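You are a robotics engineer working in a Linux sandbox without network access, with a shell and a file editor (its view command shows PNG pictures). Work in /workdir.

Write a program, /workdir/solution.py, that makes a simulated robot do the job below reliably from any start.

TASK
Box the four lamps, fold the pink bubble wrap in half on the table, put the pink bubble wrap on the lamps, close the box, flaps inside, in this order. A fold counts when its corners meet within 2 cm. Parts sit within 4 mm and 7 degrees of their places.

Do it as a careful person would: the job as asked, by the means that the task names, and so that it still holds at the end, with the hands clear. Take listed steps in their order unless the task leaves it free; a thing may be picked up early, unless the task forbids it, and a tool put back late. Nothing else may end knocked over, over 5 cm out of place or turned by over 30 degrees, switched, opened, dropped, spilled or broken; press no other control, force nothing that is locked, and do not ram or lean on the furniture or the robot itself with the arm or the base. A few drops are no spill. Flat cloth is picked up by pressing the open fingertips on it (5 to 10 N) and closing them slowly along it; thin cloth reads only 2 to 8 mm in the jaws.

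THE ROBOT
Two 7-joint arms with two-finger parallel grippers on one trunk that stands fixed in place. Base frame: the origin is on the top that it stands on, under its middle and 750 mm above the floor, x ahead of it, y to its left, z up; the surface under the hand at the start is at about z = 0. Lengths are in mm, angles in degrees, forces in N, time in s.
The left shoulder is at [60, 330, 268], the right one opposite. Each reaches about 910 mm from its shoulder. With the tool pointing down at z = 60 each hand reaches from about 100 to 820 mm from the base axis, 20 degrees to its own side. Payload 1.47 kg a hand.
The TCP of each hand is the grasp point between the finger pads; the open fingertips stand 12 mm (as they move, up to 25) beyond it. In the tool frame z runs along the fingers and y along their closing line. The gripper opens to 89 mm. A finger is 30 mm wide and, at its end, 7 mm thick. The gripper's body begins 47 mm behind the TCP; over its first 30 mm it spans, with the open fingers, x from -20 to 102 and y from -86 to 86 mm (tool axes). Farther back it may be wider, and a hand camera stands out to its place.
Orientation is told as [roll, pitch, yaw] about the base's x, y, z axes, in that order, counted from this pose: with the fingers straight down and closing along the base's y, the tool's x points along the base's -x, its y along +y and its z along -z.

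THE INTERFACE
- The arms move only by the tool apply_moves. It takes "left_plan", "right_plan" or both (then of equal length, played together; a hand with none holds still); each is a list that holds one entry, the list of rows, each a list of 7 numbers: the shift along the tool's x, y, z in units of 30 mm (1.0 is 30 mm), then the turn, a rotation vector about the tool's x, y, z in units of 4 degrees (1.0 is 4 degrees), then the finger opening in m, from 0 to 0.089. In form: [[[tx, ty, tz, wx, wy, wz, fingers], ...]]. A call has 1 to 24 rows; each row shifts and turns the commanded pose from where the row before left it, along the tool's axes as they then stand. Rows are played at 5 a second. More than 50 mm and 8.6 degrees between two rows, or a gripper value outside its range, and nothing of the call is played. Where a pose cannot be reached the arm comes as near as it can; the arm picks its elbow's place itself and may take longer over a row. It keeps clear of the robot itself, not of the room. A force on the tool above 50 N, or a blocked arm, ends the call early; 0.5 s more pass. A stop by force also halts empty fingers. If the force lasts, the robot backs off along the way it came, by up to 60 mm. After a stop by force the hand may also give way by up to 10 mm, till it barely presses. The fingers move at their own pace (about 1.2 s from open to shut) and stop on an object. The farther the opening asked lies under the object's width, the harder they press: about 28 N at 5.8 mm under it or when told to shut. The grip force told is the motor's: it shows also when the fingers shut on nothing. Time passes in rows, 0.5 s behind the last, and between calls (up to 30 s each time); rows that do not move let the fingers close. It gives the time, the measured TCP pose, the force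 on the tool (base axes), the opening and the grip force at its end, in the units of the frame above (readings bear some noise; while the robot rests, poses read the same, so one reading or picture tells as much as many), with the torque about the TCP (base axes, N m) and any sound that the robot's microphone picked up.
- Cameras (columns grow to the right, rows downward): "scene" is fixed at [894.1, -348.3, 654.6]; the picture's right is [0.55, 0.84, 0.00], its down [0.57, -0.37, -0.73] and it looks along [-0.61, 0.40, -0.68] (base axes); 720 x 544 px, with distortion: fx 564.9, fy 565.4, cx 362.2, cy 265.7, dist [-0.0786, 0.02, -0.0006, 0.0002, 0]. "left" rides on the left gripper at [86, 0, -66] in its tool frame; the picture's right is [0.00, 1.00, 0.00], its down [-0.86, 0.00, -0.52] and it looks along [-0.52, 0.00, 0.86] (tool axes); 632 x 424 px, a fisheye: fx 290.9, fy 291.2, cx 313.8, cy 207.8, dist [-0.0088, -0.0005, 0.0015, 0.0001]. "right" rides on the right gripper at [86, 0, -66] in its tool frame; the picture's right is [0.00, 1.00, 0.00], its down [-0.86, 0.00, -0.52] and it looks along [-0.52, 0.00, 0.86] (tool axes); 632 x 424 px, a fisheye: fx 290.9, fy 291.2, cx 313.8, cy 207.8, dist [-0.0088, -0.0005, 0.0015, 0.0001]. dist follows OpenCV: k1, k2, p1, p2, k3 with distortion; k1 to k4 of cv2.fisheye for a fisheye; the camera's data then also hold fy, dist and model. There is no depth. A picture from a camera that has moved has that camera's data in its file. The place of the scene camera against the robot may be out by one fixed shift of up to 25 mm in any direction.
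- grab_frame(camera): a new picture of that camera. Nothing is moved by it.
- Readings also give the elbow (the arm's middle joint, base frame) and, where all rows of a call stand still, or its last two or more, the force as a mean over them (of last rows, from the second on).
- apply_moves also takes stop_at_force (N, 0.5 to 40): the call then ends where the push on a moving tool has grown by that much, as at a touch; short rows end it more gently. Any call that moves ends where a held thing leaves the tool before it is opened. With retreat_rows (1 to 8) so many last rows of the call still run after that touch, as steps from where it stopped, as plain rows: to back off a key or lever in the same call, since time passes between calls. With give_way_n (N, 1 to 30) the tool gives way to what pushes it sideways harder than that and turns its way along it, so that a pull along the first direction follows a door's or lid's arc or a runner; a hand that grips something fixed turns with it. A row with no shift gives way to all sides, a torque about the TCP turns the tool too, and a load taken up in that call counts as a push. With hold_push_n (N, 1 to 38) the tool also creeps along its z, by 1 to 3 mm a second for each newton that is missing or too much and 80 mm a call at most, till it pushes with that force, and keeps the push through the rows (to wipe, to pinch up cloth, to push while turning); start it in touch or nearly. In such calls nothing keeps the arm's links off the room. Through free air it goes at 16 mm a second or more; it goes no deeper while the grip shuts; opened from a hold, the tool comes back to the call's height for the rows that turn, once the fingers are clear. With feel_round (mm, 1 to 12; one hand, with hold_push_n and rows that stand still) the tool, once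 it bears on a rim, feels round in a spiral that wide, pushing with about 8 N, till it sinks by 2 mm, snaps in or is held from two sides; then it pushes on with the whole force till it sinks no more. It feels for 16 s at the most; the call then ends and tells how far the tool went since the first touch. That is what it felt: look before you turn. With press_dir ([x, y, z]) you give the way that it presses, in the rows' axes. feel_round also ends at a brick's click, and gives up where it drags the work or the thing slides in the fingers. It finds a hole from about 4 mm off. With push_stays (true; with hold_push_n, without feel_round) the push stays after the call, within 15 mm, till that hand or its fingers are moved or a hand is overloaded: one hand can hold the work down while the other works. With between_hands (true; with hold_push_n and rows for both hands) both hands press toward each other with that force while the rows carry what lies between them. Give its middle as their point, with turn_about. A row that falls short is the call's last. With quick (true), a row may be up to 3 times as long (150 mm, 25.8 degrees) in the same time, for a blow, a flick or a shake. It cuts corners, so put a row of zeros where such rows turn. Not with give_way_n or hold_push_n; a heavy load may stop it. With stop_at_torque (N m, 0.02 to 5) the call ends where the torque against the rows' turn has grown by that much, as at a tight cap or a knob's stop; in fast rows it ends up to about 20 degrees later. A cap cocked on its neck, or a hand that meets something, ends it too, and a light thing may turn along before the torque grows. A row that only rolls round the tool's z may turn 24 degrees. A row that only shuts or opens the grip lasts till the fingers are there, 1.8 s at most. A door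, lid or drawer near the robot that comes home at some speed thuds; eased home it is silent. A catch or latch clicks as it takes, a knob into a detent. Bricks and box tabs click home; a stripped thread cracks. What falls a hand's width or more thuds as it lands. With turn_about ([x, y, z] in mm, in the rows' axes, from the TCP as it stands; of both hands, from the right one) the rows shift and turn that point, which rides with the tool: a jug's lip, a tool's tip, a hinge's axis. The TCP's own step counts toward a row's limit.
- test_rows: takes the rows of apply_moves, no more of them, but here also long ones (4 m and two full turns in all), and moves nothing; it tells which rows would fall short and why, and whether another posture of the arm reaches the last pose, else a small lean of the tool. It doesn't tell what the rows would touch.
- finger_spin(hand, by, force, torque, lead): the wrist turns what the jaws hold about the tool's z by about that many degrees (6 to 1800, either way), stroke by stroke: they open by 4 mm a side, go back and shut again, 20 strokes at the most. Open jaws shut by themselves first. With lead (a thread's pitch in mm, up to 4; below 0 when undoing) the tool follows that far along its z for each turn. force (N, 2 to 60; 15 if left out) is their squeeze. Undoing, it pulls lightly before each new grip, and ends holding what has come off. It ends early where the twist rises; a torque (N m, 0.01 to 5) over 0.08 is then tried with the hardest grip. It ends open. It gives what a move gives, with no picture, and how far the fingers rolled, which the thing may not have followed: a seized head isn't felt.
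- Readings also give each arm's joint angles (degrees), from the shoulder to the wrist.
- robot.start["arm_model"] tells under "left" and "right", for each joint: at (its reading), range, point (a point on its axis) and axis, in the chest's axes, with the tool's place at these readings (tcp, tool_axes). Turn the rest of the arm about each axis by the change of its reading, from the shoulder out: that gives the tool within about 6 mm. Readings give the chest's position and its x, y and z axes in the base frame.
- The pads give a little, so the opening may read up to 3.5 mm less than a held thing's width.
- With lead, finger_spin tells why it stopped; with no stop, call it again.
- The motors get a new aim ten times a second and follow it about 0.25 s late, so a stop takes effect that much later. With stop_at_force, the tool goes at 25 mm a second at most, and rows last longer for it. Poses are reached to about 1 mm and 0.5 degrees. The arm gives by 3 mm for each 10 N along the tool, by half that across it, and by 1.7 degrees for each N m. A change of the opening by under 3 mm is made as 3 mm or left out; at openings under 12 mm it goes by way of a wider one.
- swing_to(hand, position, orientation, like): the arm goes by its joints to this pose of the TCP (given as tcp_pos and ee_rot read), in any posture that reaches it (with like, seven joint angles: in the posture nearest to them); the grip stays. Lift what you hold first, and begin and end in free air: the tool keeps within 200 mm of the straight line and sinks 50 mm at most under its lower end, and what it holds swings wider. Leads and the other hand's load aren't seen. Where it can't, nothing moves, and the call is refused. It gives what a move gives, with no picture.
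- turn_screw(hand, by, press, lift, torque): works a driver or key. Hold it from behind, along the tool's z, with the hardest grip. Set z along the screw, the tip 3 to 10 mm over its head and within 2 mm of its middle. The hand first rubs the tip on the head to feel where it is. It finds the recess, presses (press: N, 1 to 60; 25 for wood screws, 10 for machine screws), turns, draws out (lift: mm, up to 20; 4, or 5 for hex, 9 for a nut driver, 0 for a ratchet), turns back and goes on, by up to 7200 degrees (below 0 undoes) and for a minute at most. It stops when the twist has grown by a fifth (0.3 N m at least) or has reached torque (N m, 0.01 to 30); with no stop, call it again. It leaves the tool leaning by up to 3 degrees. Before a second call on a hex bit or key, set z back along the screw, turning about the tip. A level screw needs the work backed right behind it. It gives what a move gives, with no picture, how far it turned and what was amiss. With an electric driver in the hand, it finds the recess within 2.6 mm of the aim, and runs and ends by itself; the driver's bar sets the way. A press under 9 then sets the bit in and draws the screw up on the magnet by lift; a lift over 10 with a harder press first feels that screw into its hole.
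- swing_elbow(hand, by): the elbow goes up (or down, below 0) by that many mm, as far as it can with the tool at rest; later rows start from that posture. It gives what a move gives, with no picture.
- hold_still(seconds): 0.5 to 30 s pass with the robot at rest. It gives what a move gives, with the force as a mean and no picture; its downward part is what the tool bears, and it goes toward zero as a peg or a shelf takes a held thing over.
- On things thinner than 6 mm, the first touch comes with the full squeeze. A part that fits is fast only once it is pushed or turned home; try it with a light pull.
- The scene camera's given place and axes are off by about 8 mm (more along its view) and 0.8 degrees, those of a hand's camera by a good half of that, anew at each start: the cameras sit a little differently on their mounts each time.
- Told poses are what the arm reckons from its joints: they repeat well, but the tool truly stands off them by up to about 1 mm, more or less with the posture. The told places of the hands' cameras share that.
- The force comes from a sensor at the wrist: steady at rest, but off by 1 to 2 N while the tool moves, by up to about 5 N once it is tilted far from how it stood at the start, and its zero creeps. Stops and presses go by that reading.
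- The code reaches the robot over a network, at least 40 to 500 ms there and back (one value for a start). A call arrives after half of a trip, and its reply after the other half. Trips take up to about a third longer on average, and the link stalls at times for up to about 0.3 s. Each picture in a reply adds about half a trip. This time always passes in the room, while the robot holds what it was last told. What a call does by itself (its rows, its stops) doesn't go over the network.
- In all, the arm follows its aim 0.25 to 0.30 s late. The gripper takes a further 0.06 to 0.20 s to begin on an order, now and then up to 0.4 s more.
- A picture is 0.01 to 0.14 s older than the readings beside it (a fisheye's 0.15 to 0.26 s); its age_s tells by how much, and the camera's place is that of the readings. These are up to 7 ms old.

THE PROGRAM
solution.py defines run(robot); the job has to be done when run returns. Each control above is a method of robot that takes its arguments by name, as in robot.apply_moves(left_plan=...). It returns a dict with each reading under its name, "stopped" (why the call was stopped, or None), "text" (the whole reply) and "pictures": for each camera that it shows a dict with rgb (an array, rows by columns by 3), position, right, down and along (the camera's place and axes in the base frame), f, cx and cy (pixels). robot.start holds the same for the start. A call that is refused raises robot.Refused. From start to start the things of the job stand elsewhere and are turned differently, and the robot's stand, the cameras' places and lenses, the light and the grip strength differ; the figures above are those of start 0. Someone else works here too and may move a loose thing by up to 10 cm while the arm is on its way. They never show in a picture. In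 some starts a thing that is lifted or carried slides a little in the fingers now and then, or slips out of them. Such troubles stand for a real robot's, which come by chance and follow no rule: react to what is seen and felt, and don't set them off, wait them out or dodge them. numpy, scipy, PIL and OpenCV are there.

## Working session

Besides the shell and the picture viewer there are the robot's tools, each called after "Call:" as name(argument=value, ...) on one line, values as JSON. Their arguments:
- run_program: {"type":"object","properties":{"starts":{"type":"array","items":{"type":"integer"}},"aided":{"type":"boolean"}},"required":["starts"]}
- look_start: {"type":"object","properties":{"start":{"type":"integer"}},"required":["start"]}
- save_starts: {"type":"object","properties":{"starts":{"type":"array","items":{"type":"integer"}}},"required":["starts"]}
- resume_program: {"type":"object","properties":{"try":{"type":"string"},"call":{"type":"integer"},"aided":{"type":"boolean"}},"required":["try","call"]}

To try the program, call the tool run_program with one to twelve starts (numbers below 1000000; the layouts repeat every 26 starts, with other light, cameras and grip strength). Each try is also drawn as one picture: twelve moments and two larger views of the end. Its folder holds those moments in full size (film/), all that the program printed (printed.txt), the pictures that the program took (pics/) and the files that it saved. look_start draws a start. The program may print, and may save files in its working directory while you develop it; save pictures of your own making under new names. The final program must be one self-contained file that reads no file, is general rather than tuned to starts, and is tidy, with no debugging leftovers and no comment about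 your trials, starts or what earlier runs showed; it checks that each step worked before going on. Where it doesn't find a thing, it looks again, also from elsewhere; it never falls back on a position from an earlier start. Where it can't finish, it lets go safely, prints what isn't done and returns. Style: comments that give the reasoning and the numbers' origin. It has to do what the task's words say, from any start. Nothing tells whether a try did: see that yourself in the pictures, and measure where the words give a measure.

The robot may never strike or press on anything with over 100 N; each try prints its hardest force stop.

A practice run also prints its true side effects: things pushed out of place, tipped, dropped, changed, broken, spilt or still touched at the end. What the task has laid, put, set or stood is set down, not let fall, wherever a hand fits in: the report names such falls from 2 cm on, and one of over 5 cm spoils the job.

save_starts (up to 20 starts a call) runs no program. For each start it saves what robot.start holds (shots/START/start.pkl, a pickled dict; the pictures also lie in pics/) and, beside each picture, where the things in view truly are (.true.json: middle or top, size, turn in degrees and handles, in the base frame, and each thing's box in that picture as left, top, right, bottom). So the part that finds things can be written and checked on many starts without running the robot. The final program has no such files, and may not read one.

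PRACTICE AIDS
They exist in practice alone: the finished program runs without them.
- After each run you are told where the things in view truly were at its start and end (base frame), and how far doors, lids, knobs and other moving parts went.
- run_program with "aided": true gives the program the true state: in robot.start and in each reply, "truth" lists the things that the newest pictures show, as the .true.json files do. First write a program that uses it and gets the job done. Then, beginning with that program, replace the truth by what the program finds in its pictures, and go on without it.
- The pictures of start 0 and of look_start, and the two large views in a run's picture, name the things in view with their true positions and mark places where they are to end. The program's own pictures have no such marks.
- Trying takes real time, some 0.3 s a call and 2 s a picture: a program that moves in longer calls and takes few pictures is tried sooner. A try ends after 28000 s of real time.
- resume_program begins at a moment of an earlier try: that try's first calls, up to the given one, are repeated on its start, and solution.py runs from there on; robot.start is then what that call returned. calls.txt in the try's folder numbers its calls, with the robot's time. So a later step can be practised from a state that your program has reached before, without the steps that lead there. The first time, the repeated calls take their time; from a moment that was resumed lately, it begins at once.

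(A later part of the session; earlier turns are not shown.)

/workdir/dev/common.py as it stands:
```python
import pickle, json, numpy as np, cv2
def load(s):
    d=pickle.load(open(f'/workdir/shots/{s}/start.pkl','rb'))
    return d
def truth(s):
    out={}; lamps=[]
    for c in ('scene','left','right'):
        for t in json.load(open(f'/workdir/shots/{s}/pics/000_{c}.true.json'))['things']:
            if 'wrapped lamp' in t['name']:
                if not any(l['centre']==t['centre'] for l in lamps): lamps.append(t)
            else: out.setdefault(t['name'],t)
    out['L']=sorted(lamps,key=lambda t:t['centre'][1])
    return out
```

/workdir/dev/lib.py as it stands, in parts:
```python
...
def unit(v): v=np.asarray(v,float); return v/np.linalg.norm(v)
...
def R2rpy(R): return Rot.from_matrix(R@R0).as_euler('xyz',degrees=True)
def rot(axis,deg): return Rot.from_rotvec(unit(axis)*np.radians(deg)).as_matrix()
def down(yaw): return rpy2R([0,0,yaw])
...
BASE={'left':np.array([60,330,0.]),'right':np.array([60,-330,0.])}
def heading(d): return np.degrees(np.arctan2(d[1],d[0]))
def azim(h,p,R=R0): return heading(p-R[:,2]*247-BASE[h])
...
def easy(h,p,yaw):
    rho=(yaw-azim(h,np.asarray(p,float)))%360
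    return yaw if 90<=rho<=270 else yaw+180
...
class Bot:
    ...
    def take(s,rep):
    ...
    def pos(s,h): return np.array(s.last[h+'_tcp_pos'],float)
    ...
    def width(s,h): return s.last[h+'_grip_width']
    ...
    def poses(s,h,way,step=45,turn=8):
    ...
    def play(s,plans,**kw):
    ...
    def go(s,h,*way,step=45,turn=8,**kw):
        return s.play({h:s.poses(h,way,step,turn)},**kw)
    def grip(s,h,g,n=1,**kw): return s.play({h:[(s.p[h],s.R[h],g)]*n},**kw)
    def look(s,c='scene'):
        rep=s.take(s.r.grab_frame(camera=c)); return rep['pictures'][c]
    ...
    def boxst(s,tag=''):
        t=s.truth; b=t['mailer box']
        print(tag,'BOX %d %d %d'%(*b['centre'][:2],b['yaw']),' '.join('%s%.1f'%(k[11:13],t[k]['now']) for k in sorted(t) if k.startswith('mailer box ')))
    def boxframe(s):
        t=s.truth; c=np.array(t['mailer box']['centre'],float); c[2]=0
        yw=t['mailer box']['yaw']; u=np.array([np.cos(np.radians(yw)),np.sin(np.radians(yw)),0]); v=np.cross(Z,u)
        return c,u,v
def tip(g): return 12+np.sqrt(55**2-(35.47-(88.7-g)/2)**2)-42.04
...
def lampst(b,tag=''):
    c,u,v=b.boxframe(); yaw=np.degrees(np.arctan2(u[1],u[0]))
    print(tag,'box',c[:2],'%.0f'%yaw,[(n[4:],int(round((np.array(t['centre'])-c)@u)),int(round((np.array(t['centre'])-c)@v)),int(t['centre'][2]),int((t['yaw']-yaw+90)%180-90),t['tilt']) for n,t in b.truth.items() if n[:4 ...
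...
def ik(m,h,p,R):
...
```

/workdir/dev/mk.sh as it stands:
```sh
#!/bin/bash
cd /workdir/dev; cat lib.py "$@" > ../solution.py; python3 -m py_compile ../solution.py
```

```bash
cd /workdir/dev; cat layouts.py | head -20; python3 -c "
from common import *
for s in range(26):
    t=truth(s); b=t['mailer box']; y0=t['table']['top'][1] if 'table' in t else round((t['white weighing tray']['centre'][1]-308)/50)*50 if 'white weighing tray' in t else 999; w=t['pink bubble wrap']['centre']
    print(s,int(y0),'box',int(b['centre'][0]),int(b['centre'][1]-y0),int(b['yaw']),'wrap',int(w[0]),int(w[1]-y0),[(int(max(l['size'])),int(l['centre'][0]),int(l['centre'][1]-y0),int((l['yaw']+180)%180-90)) for l in t['L']],*np.array(load(s)['pictures']['scene']['position']).astype(int))
" | tr -d ' []' 
```

```text
import sys; sys.path.insert(0,'/workdir/dev')
from common import *
def draw(s):
    t=truth(s)
    sc=0.42
    im=np.full((330,440,3),255,np.uint8)
    P=lambda p:(int((550-p[1])*sc),int((780-p[0])*sc))
    def poly(pts,c,th=1): cv2.polylines(im,[np.array([P(p) for p in pts])],True,c,th,cv2.LINE_AA)
    def rect(c,sx,sy,yaw):
        a=np.radians(yaw); u=np.array([np.cos(a),np.sin(a)]); v=np.array([-u[1],u[0]]); c=np.array(c[:2])
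        return [c+i*u*sx/2+j*v*sy/2 for i,j in((1,1),(1,-1),(-1,-1),(-1,1))]
    b=t['mailer box']; l=t['mailer box lid']
    c=np.array(b['centre'][:2]); v=np.array(l['pivot'][:2])-c; v/=np.linalg.norm(v); u=np.array([v[1],-v[0]])
    yaw=np.degrees(np.arctan2(u[1],u[0]))
    poly(rect(c,200,182,yaw),(0,0,0),2)
    poly(rect(c+v*182,200,182,yaw),(0,150,0))
    poly(rect(c+u*137,74,170,yaw),(200,0,0))
    poly(rect(c-u*137,74,170,yaw),(200,100,0))
    poly(t['pink bubble wrap']['own_corners'],(200,0,255))
    for L in t['L']: poly(rect(L['centre'],L['size'][0],L['size'][1],L['yaw']),(0,0,200))
050box399-249-13wrap54065(158,316,-51,-10),(171,296,58,2),(134,324,126,-2),(170,286,206,3)894-348654
1-50box389-213-8wrap54065(158,237,-34,7),(171,262,61,2),(134,336,126,-4),(170,263,204,3)648398735
250box512-257-43wrap54065(158,370,-15,8),(171,258,63,4),(134,299,132,-5),(170,342,206,-3)1071-237671
350box251-239-74wrap537108(158,367,-46,12),(171,309,61,-5),(134,384,130,-1),(170,271,203,-5)774272712
4150box282-236-22wrap54065(158,323,-36,25),(171,310,60,2),(134,318,127,-1),(170,284,208,7)894546560
5-50box246-190-73wrap54065(158,236,-15,5),(171,315,61,-1),(134,307,135,-2),(170,273,207,-2)75946756
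6100box287-230-87wrap54065(158,346,-34,21),(171,316,60,5),(134,278,131,-1),(170,317,208,1)413-545702
7150box328-211-14wrap54065(158,216,-52,-3),(171,310,60,2),(134,361,127,-4),(170,340,211,1)929312574
850box388-242-71wrap54065(158,304,-46,5),(171,295,59,0),(134,319,127,-5),(170,364,201,-2)838-1823
90box296-216-95wrap54065(158,345,-4,2),(171,307,63,2),(134,310,130,2),(170,280,202,-1)1022-3741022
1050box408-237-18wrap54065(158,345,-28,-3),(171,296,59,2),(134,342,131,-3),(170,303,204,-4)1232-12932
11-50box307-231-55wrap54065(158,272,-22,0),(171,296,64,4),(134,274,128,0),(170,321,204,-3)857-36775
12-50box466-22176wrap54065(158,225,-41,23),(171,318,61,1),(134,341,125,-5),(170,325,198,-2)1025-856752
1350box439-252-78wrap54065(158,225,-37,28),(171,261,61,-1),(134,244,133,-9),(170,245,212,-1)605-768564
1450box317-207-15wrap54065(158,286,-22,4),(171,331,62,-5),(134,310,130,2),(170,218,204,2)1131593699
150box344-232-17wrap54065(158,220,-49,17),(171,338,63,3),(134,327,140,1),(170,304,208,0)743161806
16-50box404-22226wrap54065(158,295,-31,17),(171,310,60,2),(134,300,121,0),(170,320,208,7)128592745
1750box308-240-4wrap54065(158,216,-40,6),(171,276,60,5),(134,310,130,2),(170,290,207,2)9701451056
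1850box350-290-18wrap54065(158,251,-45,3),(171,282,60,0),(134,328,130,0),(170,232,207,1)1039-2541044
1950box389-233-36wrap54065(158,255,-29,13),(171,344,60,5),(134,310,130,2),(170,320,197,-1)980-13647
20150box243-205-100wrap49065(158,299,-37,5),(171,304,58,-1),(134,244,131,-7),(170,299,207,-3)796-390573
2150box405-227-4wrap54065(158,293,-22,-10),(171,301,53,-1),(134,304,140,-4),(170,313,213,2)851304674
2250box385-246-95wrap54065(158,247,-44,22),(171,318,60,3),(134,349,136,1),(170,351,209,6)194-642740
230box335-221-11wrap54065(171,278,55,-3),(134,350,132,0),(170,295,203,0)83149746
2450box333-235-94wrap54065(158,351,-41,-29),(171,346,62,-3),(134,287,125,-1),(170,291,213,2)866-270737
2550box360-236-7wrap54065(158,327,-52,24),(171,226,53,-8),(134,374,131,-4),(170,335,208,0)1324-66682
```

```bash
cd /workdir/dev; cat > pipe.py <<'EOF'
def sind(a): return np.sin(np.radians(a))
def cosd(a): return np.cos(np.radians(a))
def dirv(a): return np.array([cosd(a),sind(a),0.])
PARK={'left':np.array([330,480,300.]),'right':np.array([330,-480,300.])}
def hold(b,t): b.take(b.r.hold_still(seconds=t))
def park(b,hs=('left','right')):
    b.play({h:b.poses(h,[(np.array([*b.p[h][:2],max(b.p[h][2],250)]),),(PARK[h],down(azim(h,PARK[h])+(120 if h=='left' else -120)))]) for h in hs})
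def swing(b,h,p,R):
    p=np.array(p,float); q,e=ik(b.model[h],h,p,R)
    b.take(b.r.swing_to(hand=h,position=[float(x) for x in p],orientation=[float(x) for x in R2rpy(R)],like=[float(x) for x in q]))
    b.p[h],b.R[h]=p,R
    if e>1: print('swing',q.astype(int),'%.1f'%e)
def Y0(b):
    t=b.truth
    return t['table']['top'][1] if 'table' in t else round((t['white weighing tray']['centre'][1]-308)/50)*50
def drag(b,way,z=71,h='right'):
    c,u,v=b.boxframe(); a0=heading(u); way=[(c,a0)]+[(np.array([*T,0.]),a0 if a is None else a) for T,a in way]
    def pose(cc,a,z): return cc-dirv(a+90)*90+Z*z
    def cost(f):
        r0=(a0+f-azim(h,pose(c,a0,0)))%360
        return max(abs(r0+(a1-a0)-(azim(h,pose(T,a1,0))-azim(h,pose(c,a0,0)))-180) for T,a1 in way)
    f=min((0,180),key=cost)
    b.go(h,([*b.p[h][:2],max(b.p[h][2],230)],),(pose(c,a0,230),down(a0+f),24),(pose(c,a0,z),)); b.grip(h,0)
    ws=[]
    for (T0,a),(T1,a1) in zip(way,way[1:]):
        n=int(abs(a1-a)/6)+1
        ws+=[(pose(T0+(T1-T0)*i/n,a+(a1-a)*i/n,z),down(f+a+(a1-a)*i/n)) for i in range(1,n+1)]
    b.go(h,*ws,step=20)
    b.grip(h,24); b.go(h,(b.p[h]+Z*100,)); b.boxst('dragged')
def lamp(b,n,uu,zr=0,tipz=13):
    L=b.truth[n]; p=np.array(L['centre'],float); w=L['size'][0]; c,u,v=b.boxframe(); q=c+u*uu
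    h=min(BASE,key=lambda h:max(np.linalg.norm((p-BASE[h])[:2]),np.linalg.norm(q-BASE[h])))
    o='left' if h=='right' else 'right'
    if np.linalg.norm(b.p[o]-PARK[o])>5: park(b,[o])
    b.go(h,([*b.p[h][:2],150],),([p[0],p[1],150],down(easy(h,p,L['yaw']+90)),w+14),([p[0],p[1],tipz+tip(w)],))
    b.grip(h,0); wd=b.width(h)
    b.go(h,([p[0],p[1],120],),(q+Z*120,down(easy(h,q,heading(v)))),(q+Z*(tipz+tip(w)+62),))
    b.go(h,(q+Z*(tipz+tip(w)+4+zr),),step=5,stop_at_force=3); zz=b.pos(h)[2]-tipz-tip(w)
    b.grip(h,wd+7)
    b.go(h,(b.p[h]+Z*60,),step=15); print(n,h,'w%.1f z%.0f'%(wd,zz),end='; ')
    return h
def spread(b,h,uu,g0,g):
    c,u,v=b.boxframe(); q=c+u*uu
    b.go(h,(q+Z*95,None,g0)); b.go(h,(q+Z*38,),step=6,stop_at_force=5); zz=b.pos(h)[2]
    b.go(h,(None,None,g,10)); print('spread z%.0f w%.0f'%(zz,b.width(h)),end='; '); b.go(h,(None,None,g-8,2),(b.p[h]+Z*70,))
def lamps(b):
    h=lamp(b,'lamp158',57); h=lamp(b,'lamp170',-57)
    spread(b,h,0,0,76)
    h=lamp(b,'lamp171',12)
    spread(b,h,-20,10,37)
    h=lamp(b,'lamp134',-20,8); print(); lampst(b)
def W_(b): return np.array(b.truth['pink bubble wrap']['own_corners'])
def wst(b,tag=''):
    w=b.truth['pink bubble wrap']; C=np.array(w['own_corners'])
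    ex=unit(C[3]-C[0]); ey=np.cross(Z,ex)
    d=[(int((C[i]-C[j])@ex),int((C[i]-C[j])@ey)) for i,j in((1,0),(2,3))]
    print(tag,'top%d'%w['top_z'],'z',*C[:,2].astype(int),'yaw%d'%heading(ex),'d',*d,'gaps %.0f %.0f'%(np.linalg.norm(C[0]-C[1]),np.linalg.norm(C[2]-C[3])))
def wbox(b,tag=''):
    c,u,v=b.boxframe(); w=b.truth['pink bubble wrap']
    f=lambda C:[(int((p-c)@u),int((p-c)@v)) for p in np.array(C)]
    wst(b,tag); print('   own',*f(w['own_corners']),'outline',*f(w['corners']))
def pinch(b,h,p,R,g,n=12,f=7,z=80):
    b.go(h,([p[0],p[1],z],R,g),([p[0],p[1],tip(g)+14],))
    b.go(h,([p[0],p[1],tip(g)-5],),step=3,stop_at_force=3)
    b.go(h,(None,None,g,1),(None,None,0,n),(None,None,0,2),hold_push_n=f)
def tilted(t,yaw=180): return rot(Z,yaw-180)@rot([1,0,0],-t)@down(180)
def lowtip(R,g):
    y=R[:,1]*np.sign(R[1,1])
    return R[:,2]*tip(g)+y*g/2
def release(b,h,R,g=70,out=0.7):
    f=b.p[h]+lowtip(R,7)
    b.go(h,*[(f-lowtip(R,k)+[0,out*max(0,k-15),0],R,k) for k in np.linspace(7,g,9)[1:]])
    b.go(h,(b.p[h]+[0,15,2],),(b.p[h]+[0,25,80],),step=20)
def nose(b):
    w=b.truth['pink bubble wrap']; C=np.array(w['corners']); C=C[np.argsort(C[:,1])][2:]; C=C[np.argsort(C[:,0])]
    return C.mean(0),heading(C[1]-C[0])
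LAY=((30,120),(80,70),(120,35),(145,12))
def fold(b,psi=10.5,dy=0,X=590):
    h='left'; p=W_(b).mean(0)+[0,dy,0]; y0=Y0(b)
    swing(b,h,[p[0],p[1],200],down(180))
    pinch(b,h,p,down(180+psi),60); w=b.width(h)
    b.go(h,(b.p[h]+Z*180,down(180)),step=20)
    R=tilted(45)
    def tcp(y,z): return np.array([X,y0+65+y,z])-R[:,2]*24
    b.go(h,(tcp(-20,170),R),step=15,turn=6)
    b.go(h,*[(tcp(y,z),) for y,z in LAY],step=12)
    release(b,h,R); hold(b,2); wst(b,'TABLE w%.1f'%w)
def regrip(b,zf=9):
    h='left'; n,a=nose(b); R=tilted(45,180+a); g=66
    f=np.array([n[0],n[1]-18,zf])
    b.go(h,(f-lowtip(R,g)+[0,45,60],R,g),(f-lowtip(R,g)+[0,40,0],),step=20); b.go(h,(f-lowtip(R,g),),step=8)
    b.go(h,*[(f-lowtip(R,k),R,k) for k in np.linspace(g,7,9)[1:]],(None,None,0,3)); w=b.width(h)
    p=b.p[h].copy()
    b.go(h,(p+[0,-40,60],),(p+[0,-120,170],),(p+[0,-130,250],),step=15); print('regrip a%.1f w%.1f'%(a,w))
def inbox(b,vend=66,zend=56,g=24):
    h='left'; c,u,v=b.boxframe(); R=tilted(45,180+heading(u))
    def tcp(y,z): return c+v*(y-145+vend)+Z*(z-12+zend)-lowtip(R,7)
    b.go(h,(tcp(-20,215),R),step=20); hold(b,1)
    b.go(h,(tcp(-20,170),),*[(tcp(y,z),) for y,z in LAY],step=12); wbox(b,'laid')
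    f=b.p[h]+lowtip(R,7)
    b.go(h,*[(f-lowtip(R,k),R,k) for k in np.linspace(7,g,5)[1:]])
    b.go(h,(b.p[h]-R[:,2]*45,),step=10); b.go(h,(b.p[h]+Z*100+v*60,),step=20); hold(b,1); wbox(b,'INBOX')
def run(robot):
    b=Bot(robot); y0=Y0(b); park(b)
    drag(b,[((430,y0-230),None),((430,y0-230),-90),((500,y0-265),-90)])
    lamps(b); park(b)
    fold(b); b.look()
    drag(b,[((480,y0-225),-90),((400,y0-120),0)]); park(b,['right']); lampst(b)
    regrip(b); inbox(b); b.look()
EOF
./mk.sh pipe.py
```

```text
(no output)
```

Call:
run_program(starts=[0,4,6,12,18,20], aided=true)

```text
start 0: the program ran to its end; ended at 181 s after 68 calls; force stops 0; side effects: none; picture: runs/036_start0/film.png
truly, at the start (base frame, mm): mailer box middle [399.0, -199.0, 30.0], turned -13.0 degrees; long wrapped lamp middle [286.0, 256.0, 21.0], turned -87.0 degrees; short wrapped lamp middle [324.0, 176.0, 21.0], turned -92.0 degrees; long wrapped lamp middle [296.0, 108.0, 21.0], turned -88.0 degrees; long wrapped lamp middle [316.0, -1.0, 21.0], turned -100.0 degrees; pink bubble wrap middle [540.0, 115.0, 2.0], its own corners [[458.0, 270.0, 2.0], [458.0, -40.0, 3.0], [622.0, -40.0, 2.0], [622.0, 270.0, 2.0]], 100% lying open; table top [350.0, 50.0, 0.0], turned -90.0 degrees; lamps top [399.0, -199.0, 45.0], turned -13.0 degrees; mailer box lid middle [440.0, -23.0, 60.0], turned to 180.9 degrees (shut 0.0, open 180.0); mailer box left flap middle [266.0, -165.0, 58.0], turned to 180.1 degrees (shut 0.0, open 180.0); mailer box tuck flap middle [460.0, 68.0, 74.0], turned to 68.0 degrees (shut 90.0, open 0.0); mailer box right flap middle [529.0, -226.0, 76.0], turned to 152.1 degrees (shut 0.0, open 180.0); white weighing tray middle [295.0,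 358.0, 13.0], turned -90.0 degrees; green pass sticker middle [350.0, 459.0, 1.0], turned -70.0 degrees; green pass sticker middle [300.0, 455.0, 1.0], turned -80.0 degrees; sticker sheet middle [300.0, 455.0, 0.0], turned -86.0 degrees
truly, at the end (base frame, mm): mailer box middle [403.0, -60.0, 30.0], turned 0.0 degrees; long wrapped lamp middle [331.0, -58.0, 24.0], turned 1.0 degrees; short wrapped lamp middle [386.0, -63.0, 24.0], turned -3.0 degrees; long wrapped lamp middle [431.0, -59.0, 24.0], turned 0.0 degrees; long wrapped lamp middle [475.0, -61.0, 24.0], turned 2.0 degrees; pink bubble wrap middle [407.0, -27.0, 61.0], its own corners [[317.0, -64.0, 49.0], [333.0, -116.0, 43.0], [497.0, -97.0, 47.0], [480.0, -86.0, 46.0]], 47% lying open; table top [350.0, 50.0, 0.0], turned -90.0 degrees; lamps top [403.0, -60.0, 45.0], turned 0.0 degrees; mailer box lid middle [404.0, 119.0, 56.0], turned to 183.8 degrees (shut 0.0, open 180.0); mailer box tuck flap middle [404.0, 213.0, 64.0], turned to 67.9 degrees (shut 90.0, open 0.0); mailer box right flap middle [536.0, -59.0, 76.0], turned to 152.5 degrees (shut 0.0, open 180.0); blue bin middle [400.0, -532.0, 65.0], turned -96.0 degrees; mailer box left flap middle [266.0, -57.0, 58.0], turned to 180.6 degrees (shut 0.0, open 180.0); large bubble wrap sheet middle [411.0, -534.0, 24.0], its own corners [[285.0, -423.0, 43.0], [256.0, -614.0, 37.0], [549.0, -644.0, 39.0], [559.0, -452.0, 39.0]], 89% lying open; small bubble wrap sheet middle [417.0, -534.0, 15.0], its own corners [[281.0, -435.0, 15.0], [265.0, -606.0, 15.0], [553.0, -633.0, 14.0], [570.0, -462.0, 15.0]], 100% lying open; small bubble wrap sheet middle [407.0, -532.0, 10.0], its own corners [[272.0, -431.0, 10.0], [254.0, -602.0, 10.0],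 [542.0, -633.0, 10.0], [560.0, -462.0, 10.0]], 100% lying open
truly, parts that move: mailer box lid turns from 0 (shut) to 180 (open) degrees: 180.9 at the start, 180.9 to 183.8 on the way, 183.8 at the end; mailer box left flap turns from 0 (shut) to 180 (open) degrees: 180.1 at the start, 180.1 to 180.6 on the way, 180.6 at the end; mailer box tuck flap turns from 90 (shut) to 0 (open) degrees: 68 at the start, 67.9 to 68 on the way, 67.9 at the end; mailer box right flap turns from 0 (shut) to 180 (open) degrees: 152.1 at the start, 152.1 to 152.5 on the way, 152.5 at the end; parcel scale tare button slides from 0 (shut) to 2 (open) mm: -0 at the start, -0 to -0 on the way, -0 at the end
dragged BOX 499 -214 -90 le180.2 li181.3 ri152.2 tu68.0
lamp158 right w48.5 z4; lamp170 right w46.7 z5; spread z39 w76; lamp171 right w34.0 z5; spread z55 w36; lamp134 right w39.5 z20; 
 box [ 500. -211.] -90 [('170', -72, 3, 24, 1, 0), ('134', -18, -2, 24, -3, 0), ('171', 28, 2, 24, 0, 0), ('158', 71, 0, 24, 2, 0)]
TABLE w7.2 top43 z 2 2 7 2 yaw-5 d (4, -14) (3, 4) gaps 15 8
dragged BOX 404 -69 0 le180.5 li183.4 ri152.4 tu67.9
 box [404. -69.] 0 [('170', -72, 3, 24, 1, 0), ('134', -18, -3, 24, -3, 0), ('171', 28, 1, 24, 0, 0), ('158', 71, -1, 24, 2, 0)]
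regrip a-1.7 w6.8
laid top84 z 47 50 53 47 yaw-3 d (11, -23) (9, 8) gaps 26 14
   own (-85, -28) (-75, -52) (89, -30) (79, -38) outline (89, -30) (82, 92) (-82, 82) (-75, -52)
INBOX top94 z 49 43 47 46 yaw-7 d (22, -49) (18, -8) gaps 55 20
   own (-86, -4) (-70, -56) (94, -37) (77, -26) outline (94, -37) (90, 88) (-75, 88) (-70, -56)

start 4: the program crashed; ended at 94 s after 36 calls; force stops 1, the hardest at 60 N; side effects: lamp broken; blue bin was pushed out of place; picture: runs/036_start4/film.png
truly, at the start (base frame, mm): mailer box middle [282.0, -86.0, 30.0], turned -22.0 degrees; long wrapped lamp middle [284.0, 358.0, 21.0], turned -83.0 degrees; short wrapped lamp middle [318.0, 277.0, 21.0], turned -91.0 degrees; long wrapped lamp middle [310.0, 210.0, 21.0], turned -88.0 degrees; long wrapped lamp middle [323.0, 114.0, 21.0], turned -65.0 degrees; pink bubble wrap middle [540.0, 215.0, 2.0], its own corners [[458.0, 370.0, 2.0], [458.0, 60.0, 3.0], [623.0, 60.0, 2.0], [623.0, 370.0, 2.0]], 100% lying open; table top [350.0, 150.0, 0.0], turned -90.0 degrees; lamps top [282.0, -86.0, 45.0], turned -22.0 degrees; mailer box lid middle [349.0, 81.0, 60.0], turned to 180.9 degrees (shut 0.0, open 180.0); mailer box right flap middle [407.0, -133.0, 76.0], turned to 152.1 degrees (shut 0.0, open 180.0); mailer box tuck flap middle [383.0, 168.0, 74.0], turned to 68.0 degrees (shut 90.0, open 0.0); marker pen middle [460.0, 570.0, 9.0], turned -70.0 degrees; white weighing tray middle [295.0, 458.0, 13.0], turned -90.0 degrees; green pass sticker middle [350.0, 558.0, 1.0], turned -70.0 degrees; packing card middle [580.0, 620.0, 1.0], turned -2.0 degrees; green pass sticker middle [300.0, 555.0, 1.0], turned -80.0 degrees
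truly, at the end (base frame, mm): mailer box middle [625.0, 52.0, 30.0], turned -130.0 degrees; long wrapped lamp middle [664.0, 102.0, 24.0], turned -130.0 degrees; short wrapped lamp middle [339.0, 374.0, 21.0], turned -78.0 degrees; long wrapped lamp middle [338.0, 324.0, 21.0], turned -89.0 degrees; long wrapped lamp middle [579.0, -1.0, 24.0], turned -129.0 degrees; pink bubble wrap middle [627.0, 359.0, 2.0], its own corners [[477.0, 451.0, 2.0], [634.0, 184.0, 3.0], [776.0, 267.0, 2.0], [619.0, 535.0, 2.0]], 100% lying open; table top [350.0, 150.0, 0.0], turned -90.0 degrees; lamps top [625.0, 52.0, 45.0], turned -130.0 degrees; mailer box left flap middle [716.0, 155.0, 57.0], turned to 182.3 degrees (shut 0.0, open 180.0); mailer box right flap middle [539.0, -54.0, 61.0], turned to 176.6 degrees (shut 0.0, open 180.0); mailer box lid middle [762.0, -64.0, 51.0], turned to 186.9 degrees (shut 0.0, open 180.0); white weighing tray middle [295.0, 458.0, 13.0], turned -90.0 degrees; mailer box tuck flap middle [834.0, -125.0, 54.0], turned to 67.9 degrees (shut 90.0, open 0.0); green pass sticker middle [300.0, 555.0, 1.0], turned -80.0 degrees; green pass sticker middle [350.0, 558.0, 1.0], turned -70.0 degrees; sticker sheet middle [300.0, 555.0, 0.0], turned -86.0 degrees
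truly, parts that move: mailer box lid turns from 0 (shut) to 180 (open) degrees: 180.9 at the start, 180.9 to 186.9 on the way, 186.9 at the end; mailer box right flap turns from 0 (shut) to 180 (open) degrees: 152.1 at the start, 152.1 to 177.3 on the way, 176.6 at the end; mailer box tuck flap turns from 90 (shut) to 0 (open) degrees: 68 at the start, 67.9 to 68 on the way, 67.9 at the end; mailer box left flap turns from 0 (shut) to 180 (open) degrees: 180.1 at the start, 180.1 to 182.3 on the way, 182.3 at the end; parcel scale tare button slides from 0 (shut) to 2 (open) mm: -0 at the start, -0 to -0 on the way, -0 at the end
dragged BOX 500 -116 -90 le180.2 li181.3 ri152.2 tu68.0
  HEARD crack 29.8
lamp158 right w45.6 z3; lamp170 left w46.8 z5; spread z39 w75;    stopped: stopped in row 23 (right hand): the force on the tool passed its limit at 60 N (the readings are from after the stop); t
lamp171 right w0.0 z46; spread z65 w37; SHORT right t=94.3 pos [636.9  63.9 183.5] err [ 306.9  543.9 -116.5] rot [1.3, -0.5, -179.9] F [ 0.2 -0.1  0.1] w 28.8 gf 0.1 q [33 64  4 24 -5 92 35]
Traceback (most recent call last):
  File "solution.py", line 238, in run
    lamps(b); park(b)
    ~~~~~^^^
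  File "solution.py", line 183, in lamps
    h=lamp(b,'lamp134',-20,8); print(); lampst(b)
  File "solution.py", line 166, in lamp
    if np.linalg.norm(b.p[o]-PARK[o])>5: park(b,[o])
                                         ~~~~^^^^^^^
  File "solution.py", line 139, in park
    b.play({h:b.poses(h,[(np.array([*b.p[h][:2],max(b.p[h][2],250)]),),(PARK[h],down(azim(h,PARK[h])+(120 if h=='left' else -120)))]) for h in hs})
    ~~~~~~^^^^^^^^^^^^^^^^^^^^^^^^^^^^^^^^^^^^^^^^^^^^^^^^^^^^^^^^^^^^^^^^^^^^^^^^^^^^^^^^^^^^^^^^^^^^^^^^^^^^^^^^^^^^^^^^^^^^^^^^^^^^^^^^^^^^^^^^^
  File "solution.py", line 75, in play
    if e>30 and not rep['stopped'] and 'hold_push_n' not in kw: s.st(h,'SHORT'); raise RuntimeError('short')
                                                                                 ^^^^^^^^^^^^^^^^^^^^^^^^^^^
RuntimeError: short

start 6: the program crashed; ended at 191 s after 65 calls; force stops 3, the hardest at 61 N; side effects: blue bin tipped; lamp broken; blue bin was pushed out of place; wrap was pushed out of place; wrap was pushed out of place; wrap was pushed out of place; picture: runs/036_start6/film.png
truly, at the start (base frame, mm): mailer box middle [287.0, -130.0, 30.0], turned -87.0 degrees; long wrapped lamp middle [317.0, 308.0, 21.0], turned -89.0 degrees; short wrapped lamp middle [278.0, 231.0, 21.0], turned -91.0 degrees; long wrapped lamp middle [316.0, 160.0, 21.0], turned -85.0 degrees; long wrapped lamp middle [346.0, 66.0, 21.0], turned -69.0 degrees; pink bubble wrap middle [540.0, 165.0, 2.0], its own corners [[458.0, 320.0, 2.0], [458.0, 10.0, 3.0], [622.0, 10.0, 2.0], [622.0, 320.0, 2.0]], 100% lying open; table top [350.0, 100.0, 0.0], turned -90.0 degrees; lamps top [287.0, -130.0, 45.0], turned -87.0 degrees; mailer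 box lid middle [467.0, -121.0, 60.0], turned to 180.9 degrees (shut 0.0, open 180.0); mailer box tuck flap middle [560.0, -116.0, 74.0], turned to 68.0 degrees (shut 90.0, open 0.0); mailer box left flap middle [283.0, 7.0, 58.0], turned to 180.1 degrees (shut 0.0, open 180.0); white weighing tray middle [295.0, 408.0, 13.0], turned -90.0 degrees; mailer box right flap middle [296.0, -262.0, 76.0], turned to 152.1 degrees (shut 0.0, open 180.0); green pass sticker middle [350.0, 509.0, 1.0], turned -70.0 degrees; green pass sticker middle [300.0, 505.0, 1.0], turned -80.0 degrees; sticker sheet middle [300.0, 505.0, 0.0], turned -86.0 degrees
truly, at the end (base frame, mm): mailer box middle [606.0, 11.0, 30.0], turned -129.0 degrees; long wrapped lamp middle [650.0, 69.0, 24.0], turned -129.0 degrees; short wrapped lamp middle [616.0, 27.0, 24.0], turned -130.0 degrees; long wrapped lamp middle [313.0, 166.0, 21.0], turned -93.0 degrees; long wrapped lamp middle [559.0, -43.0, 24.0], turned -127.0 degrees; pink bubble wrap middle [536.0, 101.0, 212.0], its own corners [[555.0, 189.0, 153.0], [508.0, 190.0, 157.0], [494.0, 26.0, 151.0], [530.0, 35.0, 122.0]], 23% lying open; table top [350.0, 100.0, 0.0], turned -90.0 degrees; lamps top [606.0, 11.0, 45.0], turned -129.0 degrees; mailer box left flap middle [694.0, 116.0, 58.0], turned to 181.4 degrees (shut 0.0, open 180.0); mailer box right flap middle [529.0, -86.0, 87.0], turned to 130.1 degrees (shut 0.0, open 180.0); blue bin middle [432.0, -286.0, 108.0], turned -178.0 degrees; mailer box lid middle [745.0, -102.0, 51.0], turned to 186.6 degrees (shut 0.0, open 180.0); small bubble wrap sheet middle [436.0, -283.0, 26.0], its own corners [[506.0, -133.0, 15.0], [372.0, -142.0, 78.0], [387.0, -431.0, 72.0], [522.0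, -423.0, 15.0]], 83% lying open; small bubble wrap sheet middle [500.0, -282.0, 16.0], its own corners [[584.0, -136.0, 2.0], [414.0, -137.0, 19.0], [415.0, -427.0, 23.0], [585.0, -427.0, 2.0]], 100% lying open; small bubble wrap sheet middle [532.0, -292.0, 17.0], its own corners [[618.0, -148.0, 2.0], [448.0, -146.0, 23.0], [445.0, -436.0, 24.0], [614.0, -438.0, 2.0]], 100% lying open; mailer box tuck flap middle [818.0, -161.0, 55.0], turned to 67.9 degrees (shut 90.0, open 0.0)
truly, parts that move: mailer box lid turns from 0 (shut) to 180 (open) degrees: 180.9 at the start, 180.9 to 186.6 on the way, 186.6 at the end; mailer box tuck flap turns from 90 (shut) to 0 (open) degrees: 68 at the start, 67.9 to 68 on the way, 67.9 at the end; mailer box left flap turns from 0 (shut) to 180 (open) degrees: 180.1 at the start, 180.1 to 181.4 on the way, 181.4 at the end; mailer box right flap turns from 0 (shut) to 180 (open) degrees: 152.1 at the start, 129 to 175 on the way, 130.1 at the end; parcel scale tare button slides from 0 (shut) to 2 (open) mm: -0 at the start, -0 to -0 on the way, -0 at the end; print key slides from 0 (shut) to 3 (open) mm: -0 at the start, -0 to -0 on the way, -0 at the end
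dragged BOX 500 -164 -90 le180.2 li181.3 ri152.2 tu68.0
lamp158 right w47.6 z3;   HEARD crack 45.1
lamp170 left w45.9 z4; spread z38 w76;    stopped: stopped in row 22 (right hand): the force on the tool passed its limit at 50 N (the readings are from after the stop); t
lamp171 right w47.6 z14; spread z38 w37; lamp134 left w38.9 z19; 
 box [605.  11.] -129 [('170', -73, -1, 24, 0, 0), ('134', -19, -1, 24, -1, 0), ('158', 72, -1, 24, 2, 0)]
TABLE w7.3 top44 z 2 6 7 2 yaw-4 d (8, -6) (6, 15) gaps 11 18
   stopped: stopped in row 8 (right hand): the force on the tool passed its limit at 50 N (the readings are from after the stop); th
   stopped: stopped in row 5 (right hand): the force on the tool passed its limit at 61 N (the readings are from after the stop); th
dragged BOX 606 11 -129 le181.4 li186.2 ri130.1 tu67.9
 box [606.  11.] -129 [('170', -73, -2, 24, 0, 0), ('134', -19, -2, 24, -1, 0), ('158', 72, -3, 24, 2, 0)]
regrip a-0.7 w6.7
SHORT left t=190.6 pos [556.2  94.3 269.4] err [11.6 33.5 -4.6] rot [27.3, -6.2, 83.6] F [ 1.1 -1.   0.4] w 6.7 gf 22.4 q [ 20  56  17  23  -9 128 -65]
Traceback (most recent call last):
  File "solution.py", line 241, in run
    regrip(b); inbox(b); b.look()
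               ~~~~~^^^
  File "solution.py", line 230, in inbox
    b.go(h,(tcp(-20,215),R),step=20); hold(b,1)
    ~~~~^^^^^^^^^^^^^^^^^^^^^^^^^^^^
  File "solution.py", line 84, in go
    return s.play({h:s.poses(h,way,step,turn)},**kw)
           ~~~~~~^^^^^^^^^^^^^^^^^^^^^^^^^^^^^^^^^^^
  File "solution.py", line 75, in play
    if e>30 and not rep['stopped'] and 'hold_push_n' not in kw: s.st(h,'SHORT'); raise RuntimeError('short')
                                                                                 ^^^^^^^^^^^^^^^^^^^^^^^^^^^
RuntimeError: short

start 12: the program ran to its end; ended at 178 s after 69 calls; force stops 0; side effects: none; picture: runs/036_start12/film.png
truly, at the start (base frame, mm): mailer box middle [466.0, -271.0, 30.0], turned 76.0 degrees; long wrapped lamp middle [325.0, 148.0, 21.0], turned -92.0 degrees; short wrapped lamp middle [341.0, 75.0, 21.0], turned -95.0 degrees; long wrapped lamp middle [318.0, 11.0, 21.0], turned -89.0 degrees; long wrapped lamp middle [225.0, -91.0, 21.0], turned -67.0 degrees; pink bubble wrap middle [540.0, 15.0, 2.0], its own corners [[458.0, 170.0, 2.0], [457.0, -140.0, 3.0], [622.0, -140.0, 2.0], [623.0, 170.0, 2.0]], 100% lying open; table top [350.0, -50.0, 0.0], turned -90.0 degrees; lamps top [466.0, -271.0, 45.0], turned 76.0 degrees; mailer box right flap middle [497.0, -142.0, 76.0], turned to 152.1 degrees (shut 0.0, open 180.0); mailer box lid middle [292.0, -226.0, 60.0], turned to 180.9 degrees (shut 0.0, open 180.0); white weighing tray middle [295.0, 258.0, 13.0], turned -90.0 degrees; mailer box left flap middle [430.0, -403.0, 58.0], turned to 180.1 degrees (shut 0.0, open 180.0); mailer box tuck flap middle [201.0, -204.0, 74.0], turned to 68.0 degrees (shut 90.0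, open 0.0); marker pen middle [460.0, 370.0, 9.0], turned -70.0 degrees; green pass sticker middle [350.0, 358.0, 1.0], turned -70.0 degrees; green pass sticker middle [300.0, 355.0, 1.0], turned -80.0 degrees
truly, at the end (base frame, mm): mailer box middle [400.0, -159.0, 30.0], turned 0.0 degrees; long wrapped lamp middle [327.0, -158.0, 24.0], turned 2.0 degrees; short wrapped lamp middle [382.0, -159.0, 24.0], turned -3.0 degrees; long wrapped lamp middle [430.0, -158.0, 24.0], turned -2.0 degrees; long wrapped lamp middle [472.0, -161.0, 24.0], turned 3.0 degrees; pink bubble wrap middle [400.0, -75.0, 74.0], its own corners [[313.0, -114.0, 50.0], [306.0, -132.0, 46.0], [470.0, -148.0, 51.0], [474.0, -149.0, 45.0]], 45% lying open; table top [350.0, -50.0, 0.0], turned -90.0 degrees; lamps top [400.0, -159.0, 45.0], turned 0.0 degrees; mailer box lid middle [400.0, 21.0, 56.0], turned to 183.5 degrees (shut 0.0, open 180.0); mailer box tuck flap middle [399.0, 115.0, 65.0], turned to 67.9 degrees (shut 90.0, open 0.0); mailer box right flap middle [533.0, -157.0, 76.0], turned to 152.6 degrees (shut 0.0, open 180.0); mailer box left flap middle [263.0, -157.0, 58.0], turned to 180.7 degrees (shut 0.0, open 180.0); blue bin middle [399.0, -632.0, 65.0], turned -96.0 degrees; large bubble wrap sheet middle [411.0, -634.0, 24.0], its own corners [[285.0, -523.0, 43.0], [255.0, -714.0, 37.0], [549.0, -744.0, 39.0], [559.0, -552.0, 39.0]], 89% lying open; small bubble wrap sheet middle [417.0, -634.0, 15.0], its own corners [[281.0, -535.0, 15.0], [265.0, -706.0, 15.0], [553.0, -734.0, 14.0], [570.0, -562.0, 15.0]], 100% lying open; small bubble wrap sheet middle [407.0, -632.0, 10.0], its own corners [[272.0, -531.0, 10.0], [254.0, -702.0, 10.0], [542.0, -733.0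, 10.0], [560.0, -562.0, 10.0]], 100% lying open
truly, parts that move: mailer box right flap turns from 0 (shut) to 180 (open) degrees: 152.1 at the start, 152.1 to 152.6 on the way, 152.6 at the end; mailer box lid turns from 0 (shut) to 180 (open) degrees: 180.9 at the start, 180.9 to 183.5 on the way, 183.5 at the end; mailer box left flap turns from 0 (shut) to 180 (open) degrees: 180.1 at the start, 180.1 to 180.7 on the way, 180.7 at the end; mailer box tuck flap turns from 90 (shut) to 0 (open) degrees: 68 at the start, 67.9 to 68 on the way, 67.9 at the end; parcel scale tare button slides from 0 (shut) to 2 (open) mm: -0 at the start, -0 to -0 on the way, -0 at the end
dragged BOX 501 -313 -90 le180.3 li181.9 ri152.2 tu68.0
lamp158 right w47.6 z4; lamp170 right w46.0 z5; spread z38 w76; lamp171 right w34.8 z4; spread z54 w37; lamp134 right w38.8 z18; 
 box [ 501. -311.] -90 [('170', -73, 1, 24, 2, 0), ('134', -18, 0, 24, -3, 0), ('171', 30, 1, 24, -2, 0), ('158', 72, -2, 24, 2, 0)]
TABLE w7.2 top45 z 2 3 6 2 yaw-2 d (-6, -11) (-6, -3) gaps 13 9
dragged BOX 401 -170 0 le180.6 li183.1 ri152.4 tu67.9
 box [ 401. -170.] 0 [('170', -73, 1, 24, 2, 0), ('134', -19, 0, 24, -2, 0), ('171', 30, 1, 24, -2, 0), ('158', 72, -1, 24, 3, 0)]
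regrip a-1.0 w7.2
laid top84 z 46 50 53 48 yaw1 d (-2, -12) (-2, 4) gaps 14 7
   own (-77, -36) (-79, -49) (85, -29) (88, -33) outline (88, -33) (81, 91) (-89, 77) (-79, -49)
INBOX top111 z 50 46 51 45 yaw-12 d (-2, -19) (-4, 0) gaps 20 7
   own (-87, 45) (-94, 27) (70, 11) (74, 10) outline (96, 122) (-78, 147) (-94, 27) (74, 10)

start 18: the program ran to its end; ended at 184 s after 68 calls; force stops 0; side effects: none; picture: runs/036_start18/film.png
truly, at the start (base frame, mm): mailer box middle [350.0, -240.0, 30.0], turned -18.0 degrees; long wrapped lamp middle [232.0, 257.0, 21.0], turned -89.0 degrees; short wrapped lamp middle [328.0, 180.0, 21.0], turned -90.0 degrees; long wrapped lamp middle [282.0, 110.0, 21.0], turned -90.0 degrees; long wrapped lamp middle [251.0, 5.0, 21.0], turned -87.0 degrees; pink bubble wrap middle [540.0, 115.0, 2.0], its own corners [[458.0, 270.0, 2.0], [458.0, -40.0, 3.0], [622.0, -40.0, 2.0], [623.0, 270.0, 2.0]], 100% lying open; table top [350.0, 50.0, 0.0], turned -90.0 degrees; lamps top [350.0, -240.0, 45.0], turned -18.0 degrees; mailer box lid middle [405.0, -69.0, 60.0], turned to 180.9 degrees (shut 0.0, open 180.0); mailer box tuck flap middle [433.0, 20.0, 74.0], turned to 68.0 degrees (shut 90.0, open 0.0); mailer box right flap middle [477.0, -278.0, 76.0], turned to 152.1 degrees (shut 0.0, open 180.0); mailer box left flap middle [220.0, -196.0, 58.0], turned to 180.1 degrees (shut 0.0, open 180.0); white weighing tray middle [295.0, 358.0, 13.0], turned -90.0 degrees; marker pen middle [460.0, 470.0, 9.0], turned -70.0 degrees; green pass sticker middle [350.0, 458.0, 1.0], turned -70.0 degrees; green pass sticker middle [300.0, 455.0, 1.0], turned -80.0 degrees
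truly, at the end (base frame, mm): mailer box middle [400.0, -62.0, 30.0], turned 0.0 degrees; long wrapped lamp middle [327.0, -60.0, 24.0], turned 1.0 degrees; short wrapped lamp middle [382.0, -64.0, 24.0], turned -3.0 degrees; long wrapped lamp middle [429.0, -60.0, 24.0], turned 0.0 degrees; long wrapped lamp middle [472.0, -62.0, 24.0], turned 2.0 degrees; pink bubble wrap middle [404.0, -30.0, 61.0], its own corners [[313.0, -77.0, 48.0], [328.0, -111.0, 44.0], [492.0, -98.0, 49.0], [477.0, -94.0, 45.0]], 46% lying open; table top [350.0, 50.0, 0.0], turned -90.0 degrees; lamps top [400.0, -62.0, 45.0], turned 0.0 degrees; mailer box lid middle [400.0, 118.0, 56.0], turned to 183.8 degrees (shut 0.0, open 180.0); mailer box tuck flap middle [400.0, 212.0, 64.0], turned to 67.9 degrees (shut 90.0, open 0.0); mailer box right flap middle [533.0, -60.0, 76.0], turned to 152.5 degrees (shut 0.0, open 180.0); blue bin middle [399.0, -532.0, 65.0], turned -96.0 degrees; mailer box left flap middle [263.0, -59.0, 58.0], turned to 180.6 degrees (shut 0.0, open 180.0); large bubble wrap sheet middle [411.0, -534.0, 24.0], its own corners [[285.0, -423.0, 43.0], [255.0, -614.0, 37.0], [549.0, -644.0, 39.0], [559.0, -452.0, 39.0]], 89% lying open; small bubble wrap sheet middle [417.0, -534.0, 15.0], its own corners [[281.0, -435.0, 15.0], [265.0, -606.0, 15.0], [553.0, -634.0, 14.0], [570.0, -462.0, 15.0]], 100% lying open; small bubble wrap sheet middle [407.0, -532.0, 10.0], its own corners [[272.0, -431.0, 10.0], [254.0, -602.0, 10.0], [542.0, -633.0, 10.0], [560.0, -462.0, 10.0]], 100% lying open
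truly, parts that move: mailer box lid turns from 0 (shut) to 180 (open) degrees: 180.9 at the start, 180.9 to 183.8 on the way, 183.8 at the end; mailer box tuck flap turns from 90 (shut) to 0 (open) degrees: 68 at the start, 67.9 to 68 on the way, 67.9 at the end; mailer box right flap turns from 0 (shut) to 180 (open) degrees: 152.1 at the start, 152.1 to 152.5 on the way, 152.5 at the end; mailer box left flap turns from 0 (shut) to 180 (open) degrees: 180.1 at the start, 180.1 to 180.6 on the way, 180.6 at the end; parcel scale tare button slides from 0 (shut) to 2 (open) mm: -0 at the start, -0 to -0 on the way, -0 at the end
dragged BOX 499 -215 -90 le180.2 li181.3 ri152.2 tu68.0
lamp158 right w47.5 z3; lamp170 right w46.5 z4; spread z38 w76; lamp171 right w35.3 z3; spread z54 w37; lamp134 right w39.6 z20; 
 box [ 499. -211.] -90 [('170', -73, 2, 24, 2, 0), ('134', -18, -1, 24, -3, 0), ('171', 29, 2, 24, 0, 0), ('158', 72, 0, 24, 2, 0)]
TABLE w7.3 top44 z 2 2 7 2 yaw-2 d (3, -11) (1, 3) gaps 12 6
dragged BOX 401 -71 0 le180.5 li183.5 ri152.4 tu67.9
 box [401. -71.] 0 [('170', -73, 3, 24, 1, 0), ('134', -18, -1, 24, -3, 0), ('171', 28, 2, 24, 0, 0), ('158', 71, 0, 24, 2, 0)]
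regrip a1.0 w7.3
laid top82 z 47 52 52 46 yaw-4 d (8, -11) (5, 12) gaps 15 15
   own (-86, -35) (-78, -47) (86, -36) (79, -48) outline (79, -48) (85, 85) (-78, 83) (-78, -47)
INBOX top91 z 48 44 49 45 yaw-5 d (18, -32) (15, -2) gaps 37 16
   own (-87, -15) (-72, -49) (92, -36) (77, -32) outline (92, -36) (89, 89) (-73, 88) (-72, -49)

start 20: the program crashed; ended at 82 s after 32 calls; force stops 1, the hardest at 50 N; side effects: lamp broken; blue bin was pushed out of place; picture: runs/036_start20/film.png
truly, at the start (base frame, mm): mailer box middle [243.0, -55.0, 30.0], turned -100.0 degrees; long wrapped lamp middle [299.0, 357.0, 21.0], turned -93.0 degrees; short wrapped lamp middle [244.0, 281.0, 21.0], turned -97.0 degrees; long wrapped lamp middle [304.0, 208.0, 21.0], turned -91.0 degrees; long wrapped lamp middle [299.0, 113.0, 21.0], turned -85.0 degrees; pink bubble wrap middle [490.0, 215.0, 2.0], its own corners [[408.0, 370.0, 2.0], [408.0, 60.0, 3.0], [573.0, 60.0, 2.0], [573.0, 370.0, 2.0]], 100% lying open; table top [300.0, 150.0, 0.0], turned -90.0 degrees; lamps top [243.0, -55.0, 45.0], turned -100.0 degrees; mailer box left flap middle [269.0, 80.0, 58.0], turned to 180.1 degrees (shut 0.0, open 180.0); mailer box lid middle [421.0, -85.0, 60.0], turned to 180.9 degrees (shut 0.0, open 180.0); mailer box tuck flap middle [513.0, -101.0, 74.0], turned to 68.0 degrees (shut 90.0, open 0.0); marker pen middle [410.0, 570.0, 9.0], turned -70.0 degrees; green pass sticker middle [300.0, 558.0, 1.0], turned -70.0 degrees; white weighing tray middle [245.0, 458.0, 13.0], turned -90.0 degrees; green pass sticker middle [250.0, 555.0, 1.0], turned -80.0 degrees; sticker sheet middle [250.0, 555.0, 0.0], turned -86.0 degrees
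truly, at the end (base frame, mm): mailer box middle [723.0, 233.0, 55.0], turned -168.0 degrees; long wrapped lamp middle [710.0, 232.0, 46.0], turned -151.0 degrees; short wrapped lamp middle [246.0, 292.0, 21.0], turned -101.0 degrees; long wrapped lamp middle [310.0, 222.0, 21.0], turned -109.0 degrees; long wrapped lamp middle [656.0, 222.0, 31.0], turned -168.0 degrees; pink bubble wrap middle [580.0, 447.0, 3.0], its own corners [[406.0, 470.0, 2.0], [658.0, 290.0, 2.0], [754.0, 424.0, 1.0], [501.0, 604.0, 6.0]], 100% lying open; table top [300.0, 150.0, 0.0], turned -90.0 degrees; lamps top [720.0, 232.0, 70.0], turned -168.0 degrees; mailer box right flap middle [591.0, 201.0, 38.0], turned to 194.8 degrees (shut 0.0, open 180.0); blue bin middle [385.0, 71.0, 65.0], turned -98.0 degrees; large bubble wrap sheet middle [398.0, 76.0, 25.0], its own corners [[275.0, 187.0, 56.0], [241.0, 0.0, 35.0], [532.0, -42.0, 32.0], [547.0, 149.0, 50.0]], 89% lying open; small bubble wrap sheet middle [403.0, 71.0, 15.0], its own corners [[271.0, 176.0, 15.0], [247.0, 6.0, 15.0], [534.0, -33.0, 14.0], [558.0, 137.0, 15.0]], 100% lying open; small bubble wrap sheet middle [393.0, 72.0, 10.0], its own corners [[261.0, 177.0, 10.0], [237.0, 7.0, 10.0], [524.0, -33.0, 10.0], [548.0, 138.0, 10.0]], 100% lying open; small bubble wrap sheet middle [384.0, 73.0, 5.0], its own corners [[252.0, 178.0, 5.0], [229.0, 8.0, 5.0], [516.0, -32.0, 5.0], [540.0, 138.0, 5.0]], 100% lying open; white weighing tray middle [245.0, 458.0, 13.0], turned -90.0 degrees; mailer box lid middle [755.0, 56.0, 82.0], turned to 182.7 degrees (shut 0.0, open 180.0)
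truly, parts that move: mailer box left flap turns from 0 (shut) to 180 (open) degrees: 180.1 at the start, 180.1 to 180.3 on the way, 180.3 at the end; mailer box lid turns from 0 (shut) to 180 (open) degrees: 180.9 at the start, 180.9 to 182.7 on the way, 182.7 at the end; mailer box tuck flap turns from 90 (shut) to 0 (open) degrees: 68 at the start, 68 to 68 on the way, 68 at the end; mailer box right flap turns from 0 (shut) to 180 (open) degrees: 152.1 at the start, 152.1 to 195 on the way, 194.8 at the end; parcel scale tare button slides from 0 (shut) to 2 (open) mm: -0 at the start, -0 to -0 on the way, -0 at the end
dragged BOX 500 -114 -90 le180.2 li181.3 ri152.2 tu68.0
lamp158 right w47.2 z3;   HEARD crack 45.0
lamp170 left w46.0 z5; spread z38 w75;    stopped: stopped in row 23 (right hand): the force on the tool passed its limit at 50 N (the readings are from after the stop); t
   stopped: stopped in row 3 (right hand): the held thing left the tool; the commanded pose is now the measured one
lamp171 right w42.0 z92; SHORT right t=81.8 pos [502.8 222.4 144.6] err [-239.8  -14.8   49.6] rot [1.9, 0.9, 176.9] F [-0.1  0.   0.3] w 30.0 gf 0.1 q [ 44  69  34  24 -34  91  61]
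Traceback (most recent call last):
  File "solution.py", line 238, in run
    lamps(b); park(b)
    ~~~~~^^^
  File "solution.py", line 182, in lamps
    spread(b,h,-20,10,37)
    ~~~~~~^^^^^^^^^^^^^^^
  File "solution.py", line 176, in spread
    b.go(h,(q+Z*95,None,g0)); b.go(h,(q+Z*38,),step=6,stop_at_force=5); zz=b.pos(h)[2]
    ~~~~^^^^^^^^^^^^^^^^^^^^
  File "solution.py", line 84, in go
    return s.play({h:s.poses(h,way,step,turn)},**kw)
           ~~~~~~^^^^^^^^^^^^^^^^^^^^^^^^^^^^^^^^^^^
  File "solution.py", line 75, in play
    if e>30 and not rep['stopped'] and 'hold_push_n' not in kw: s.st(h,'SHORT'); raise RuntimeError('short')
                                                                                 ^^^^^^^^^^^^^^^^^^^^^^^^^^^
RuntimeError: short
```

```bash
cd /workdir/runs; for s in 4 6 20; do echo == $s; sed -n 6,20p 036_start$s/calls.txt | cut -c1-150; done; cd ..; python3 dev/mont.py 036_start0 -2 0 scene 2 720; cp dev/a.png dev/b.png;  python3 dev/mont.py 036_start12 -2 0 scene 2 720; python3 -c "
import cv2,numpy as np
cv2.imwrite('/workdir/dev/a.png',np.vstack([cv2.imread('/workdir/dev/b.png'),cv2.imread('/workdir/dev/a.png')]))"
```

```text
== 4
6 20.1 s apply_moves
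7 21.3 s apply_moves
8 24.6 s apply_moves
9 26.8 s apply_moves
10 29.8 s apply_moves
11 32.9 s apply_moves
12 34.1 s apply_moves
13 35.6 s apply_moves
14 39.5 s apply_moves
15 42.7 s apply_moves
16 44.7 s apply_moves
17 48.2 s apply_moves
18 51.2 s apply_moves
19 52.3 s apply_moves
20 53.8 s apply_moves
== 6
6 17.4 s apply_moves
7 20.9 s apply_moves
8 23.2 s apply_moves
9 26.4 s apply_moves
10 29.7 s apply_moves
11 31.0 s apply_moves
12 32.7 s apply_moves
13 35.9 s apply_moves
14 39.0 s apply_moves
15 41.3 s apply_moves
16 45.1 s apply_moves
17 48.6 s apply_moves
18 49.9 s apply_moves
19 51.7 s apply_moves
20 53.1 s apply_moves
== 20
6 17.4 s apply_moves
7 18.8 s apply_moves
8 22.6 s apply_moves
9 24.5 s apply_moves
10 27.6 s apply_moves
11 30.7 s apply_moves
12 31.7 s apply_moves
13 33.2 s apply_moves
14 36.4 s apply_moves
15 39.3 s apply_moves
16 41.3 s apply_moves
17 45.0 s apply_moves
18 48.0 s apply_moves
19 49.3 s apply_moves
20 50.8 s apply_moves
/workdir/runs/036_start0 2
/workdir/runs/036_start12 2
```

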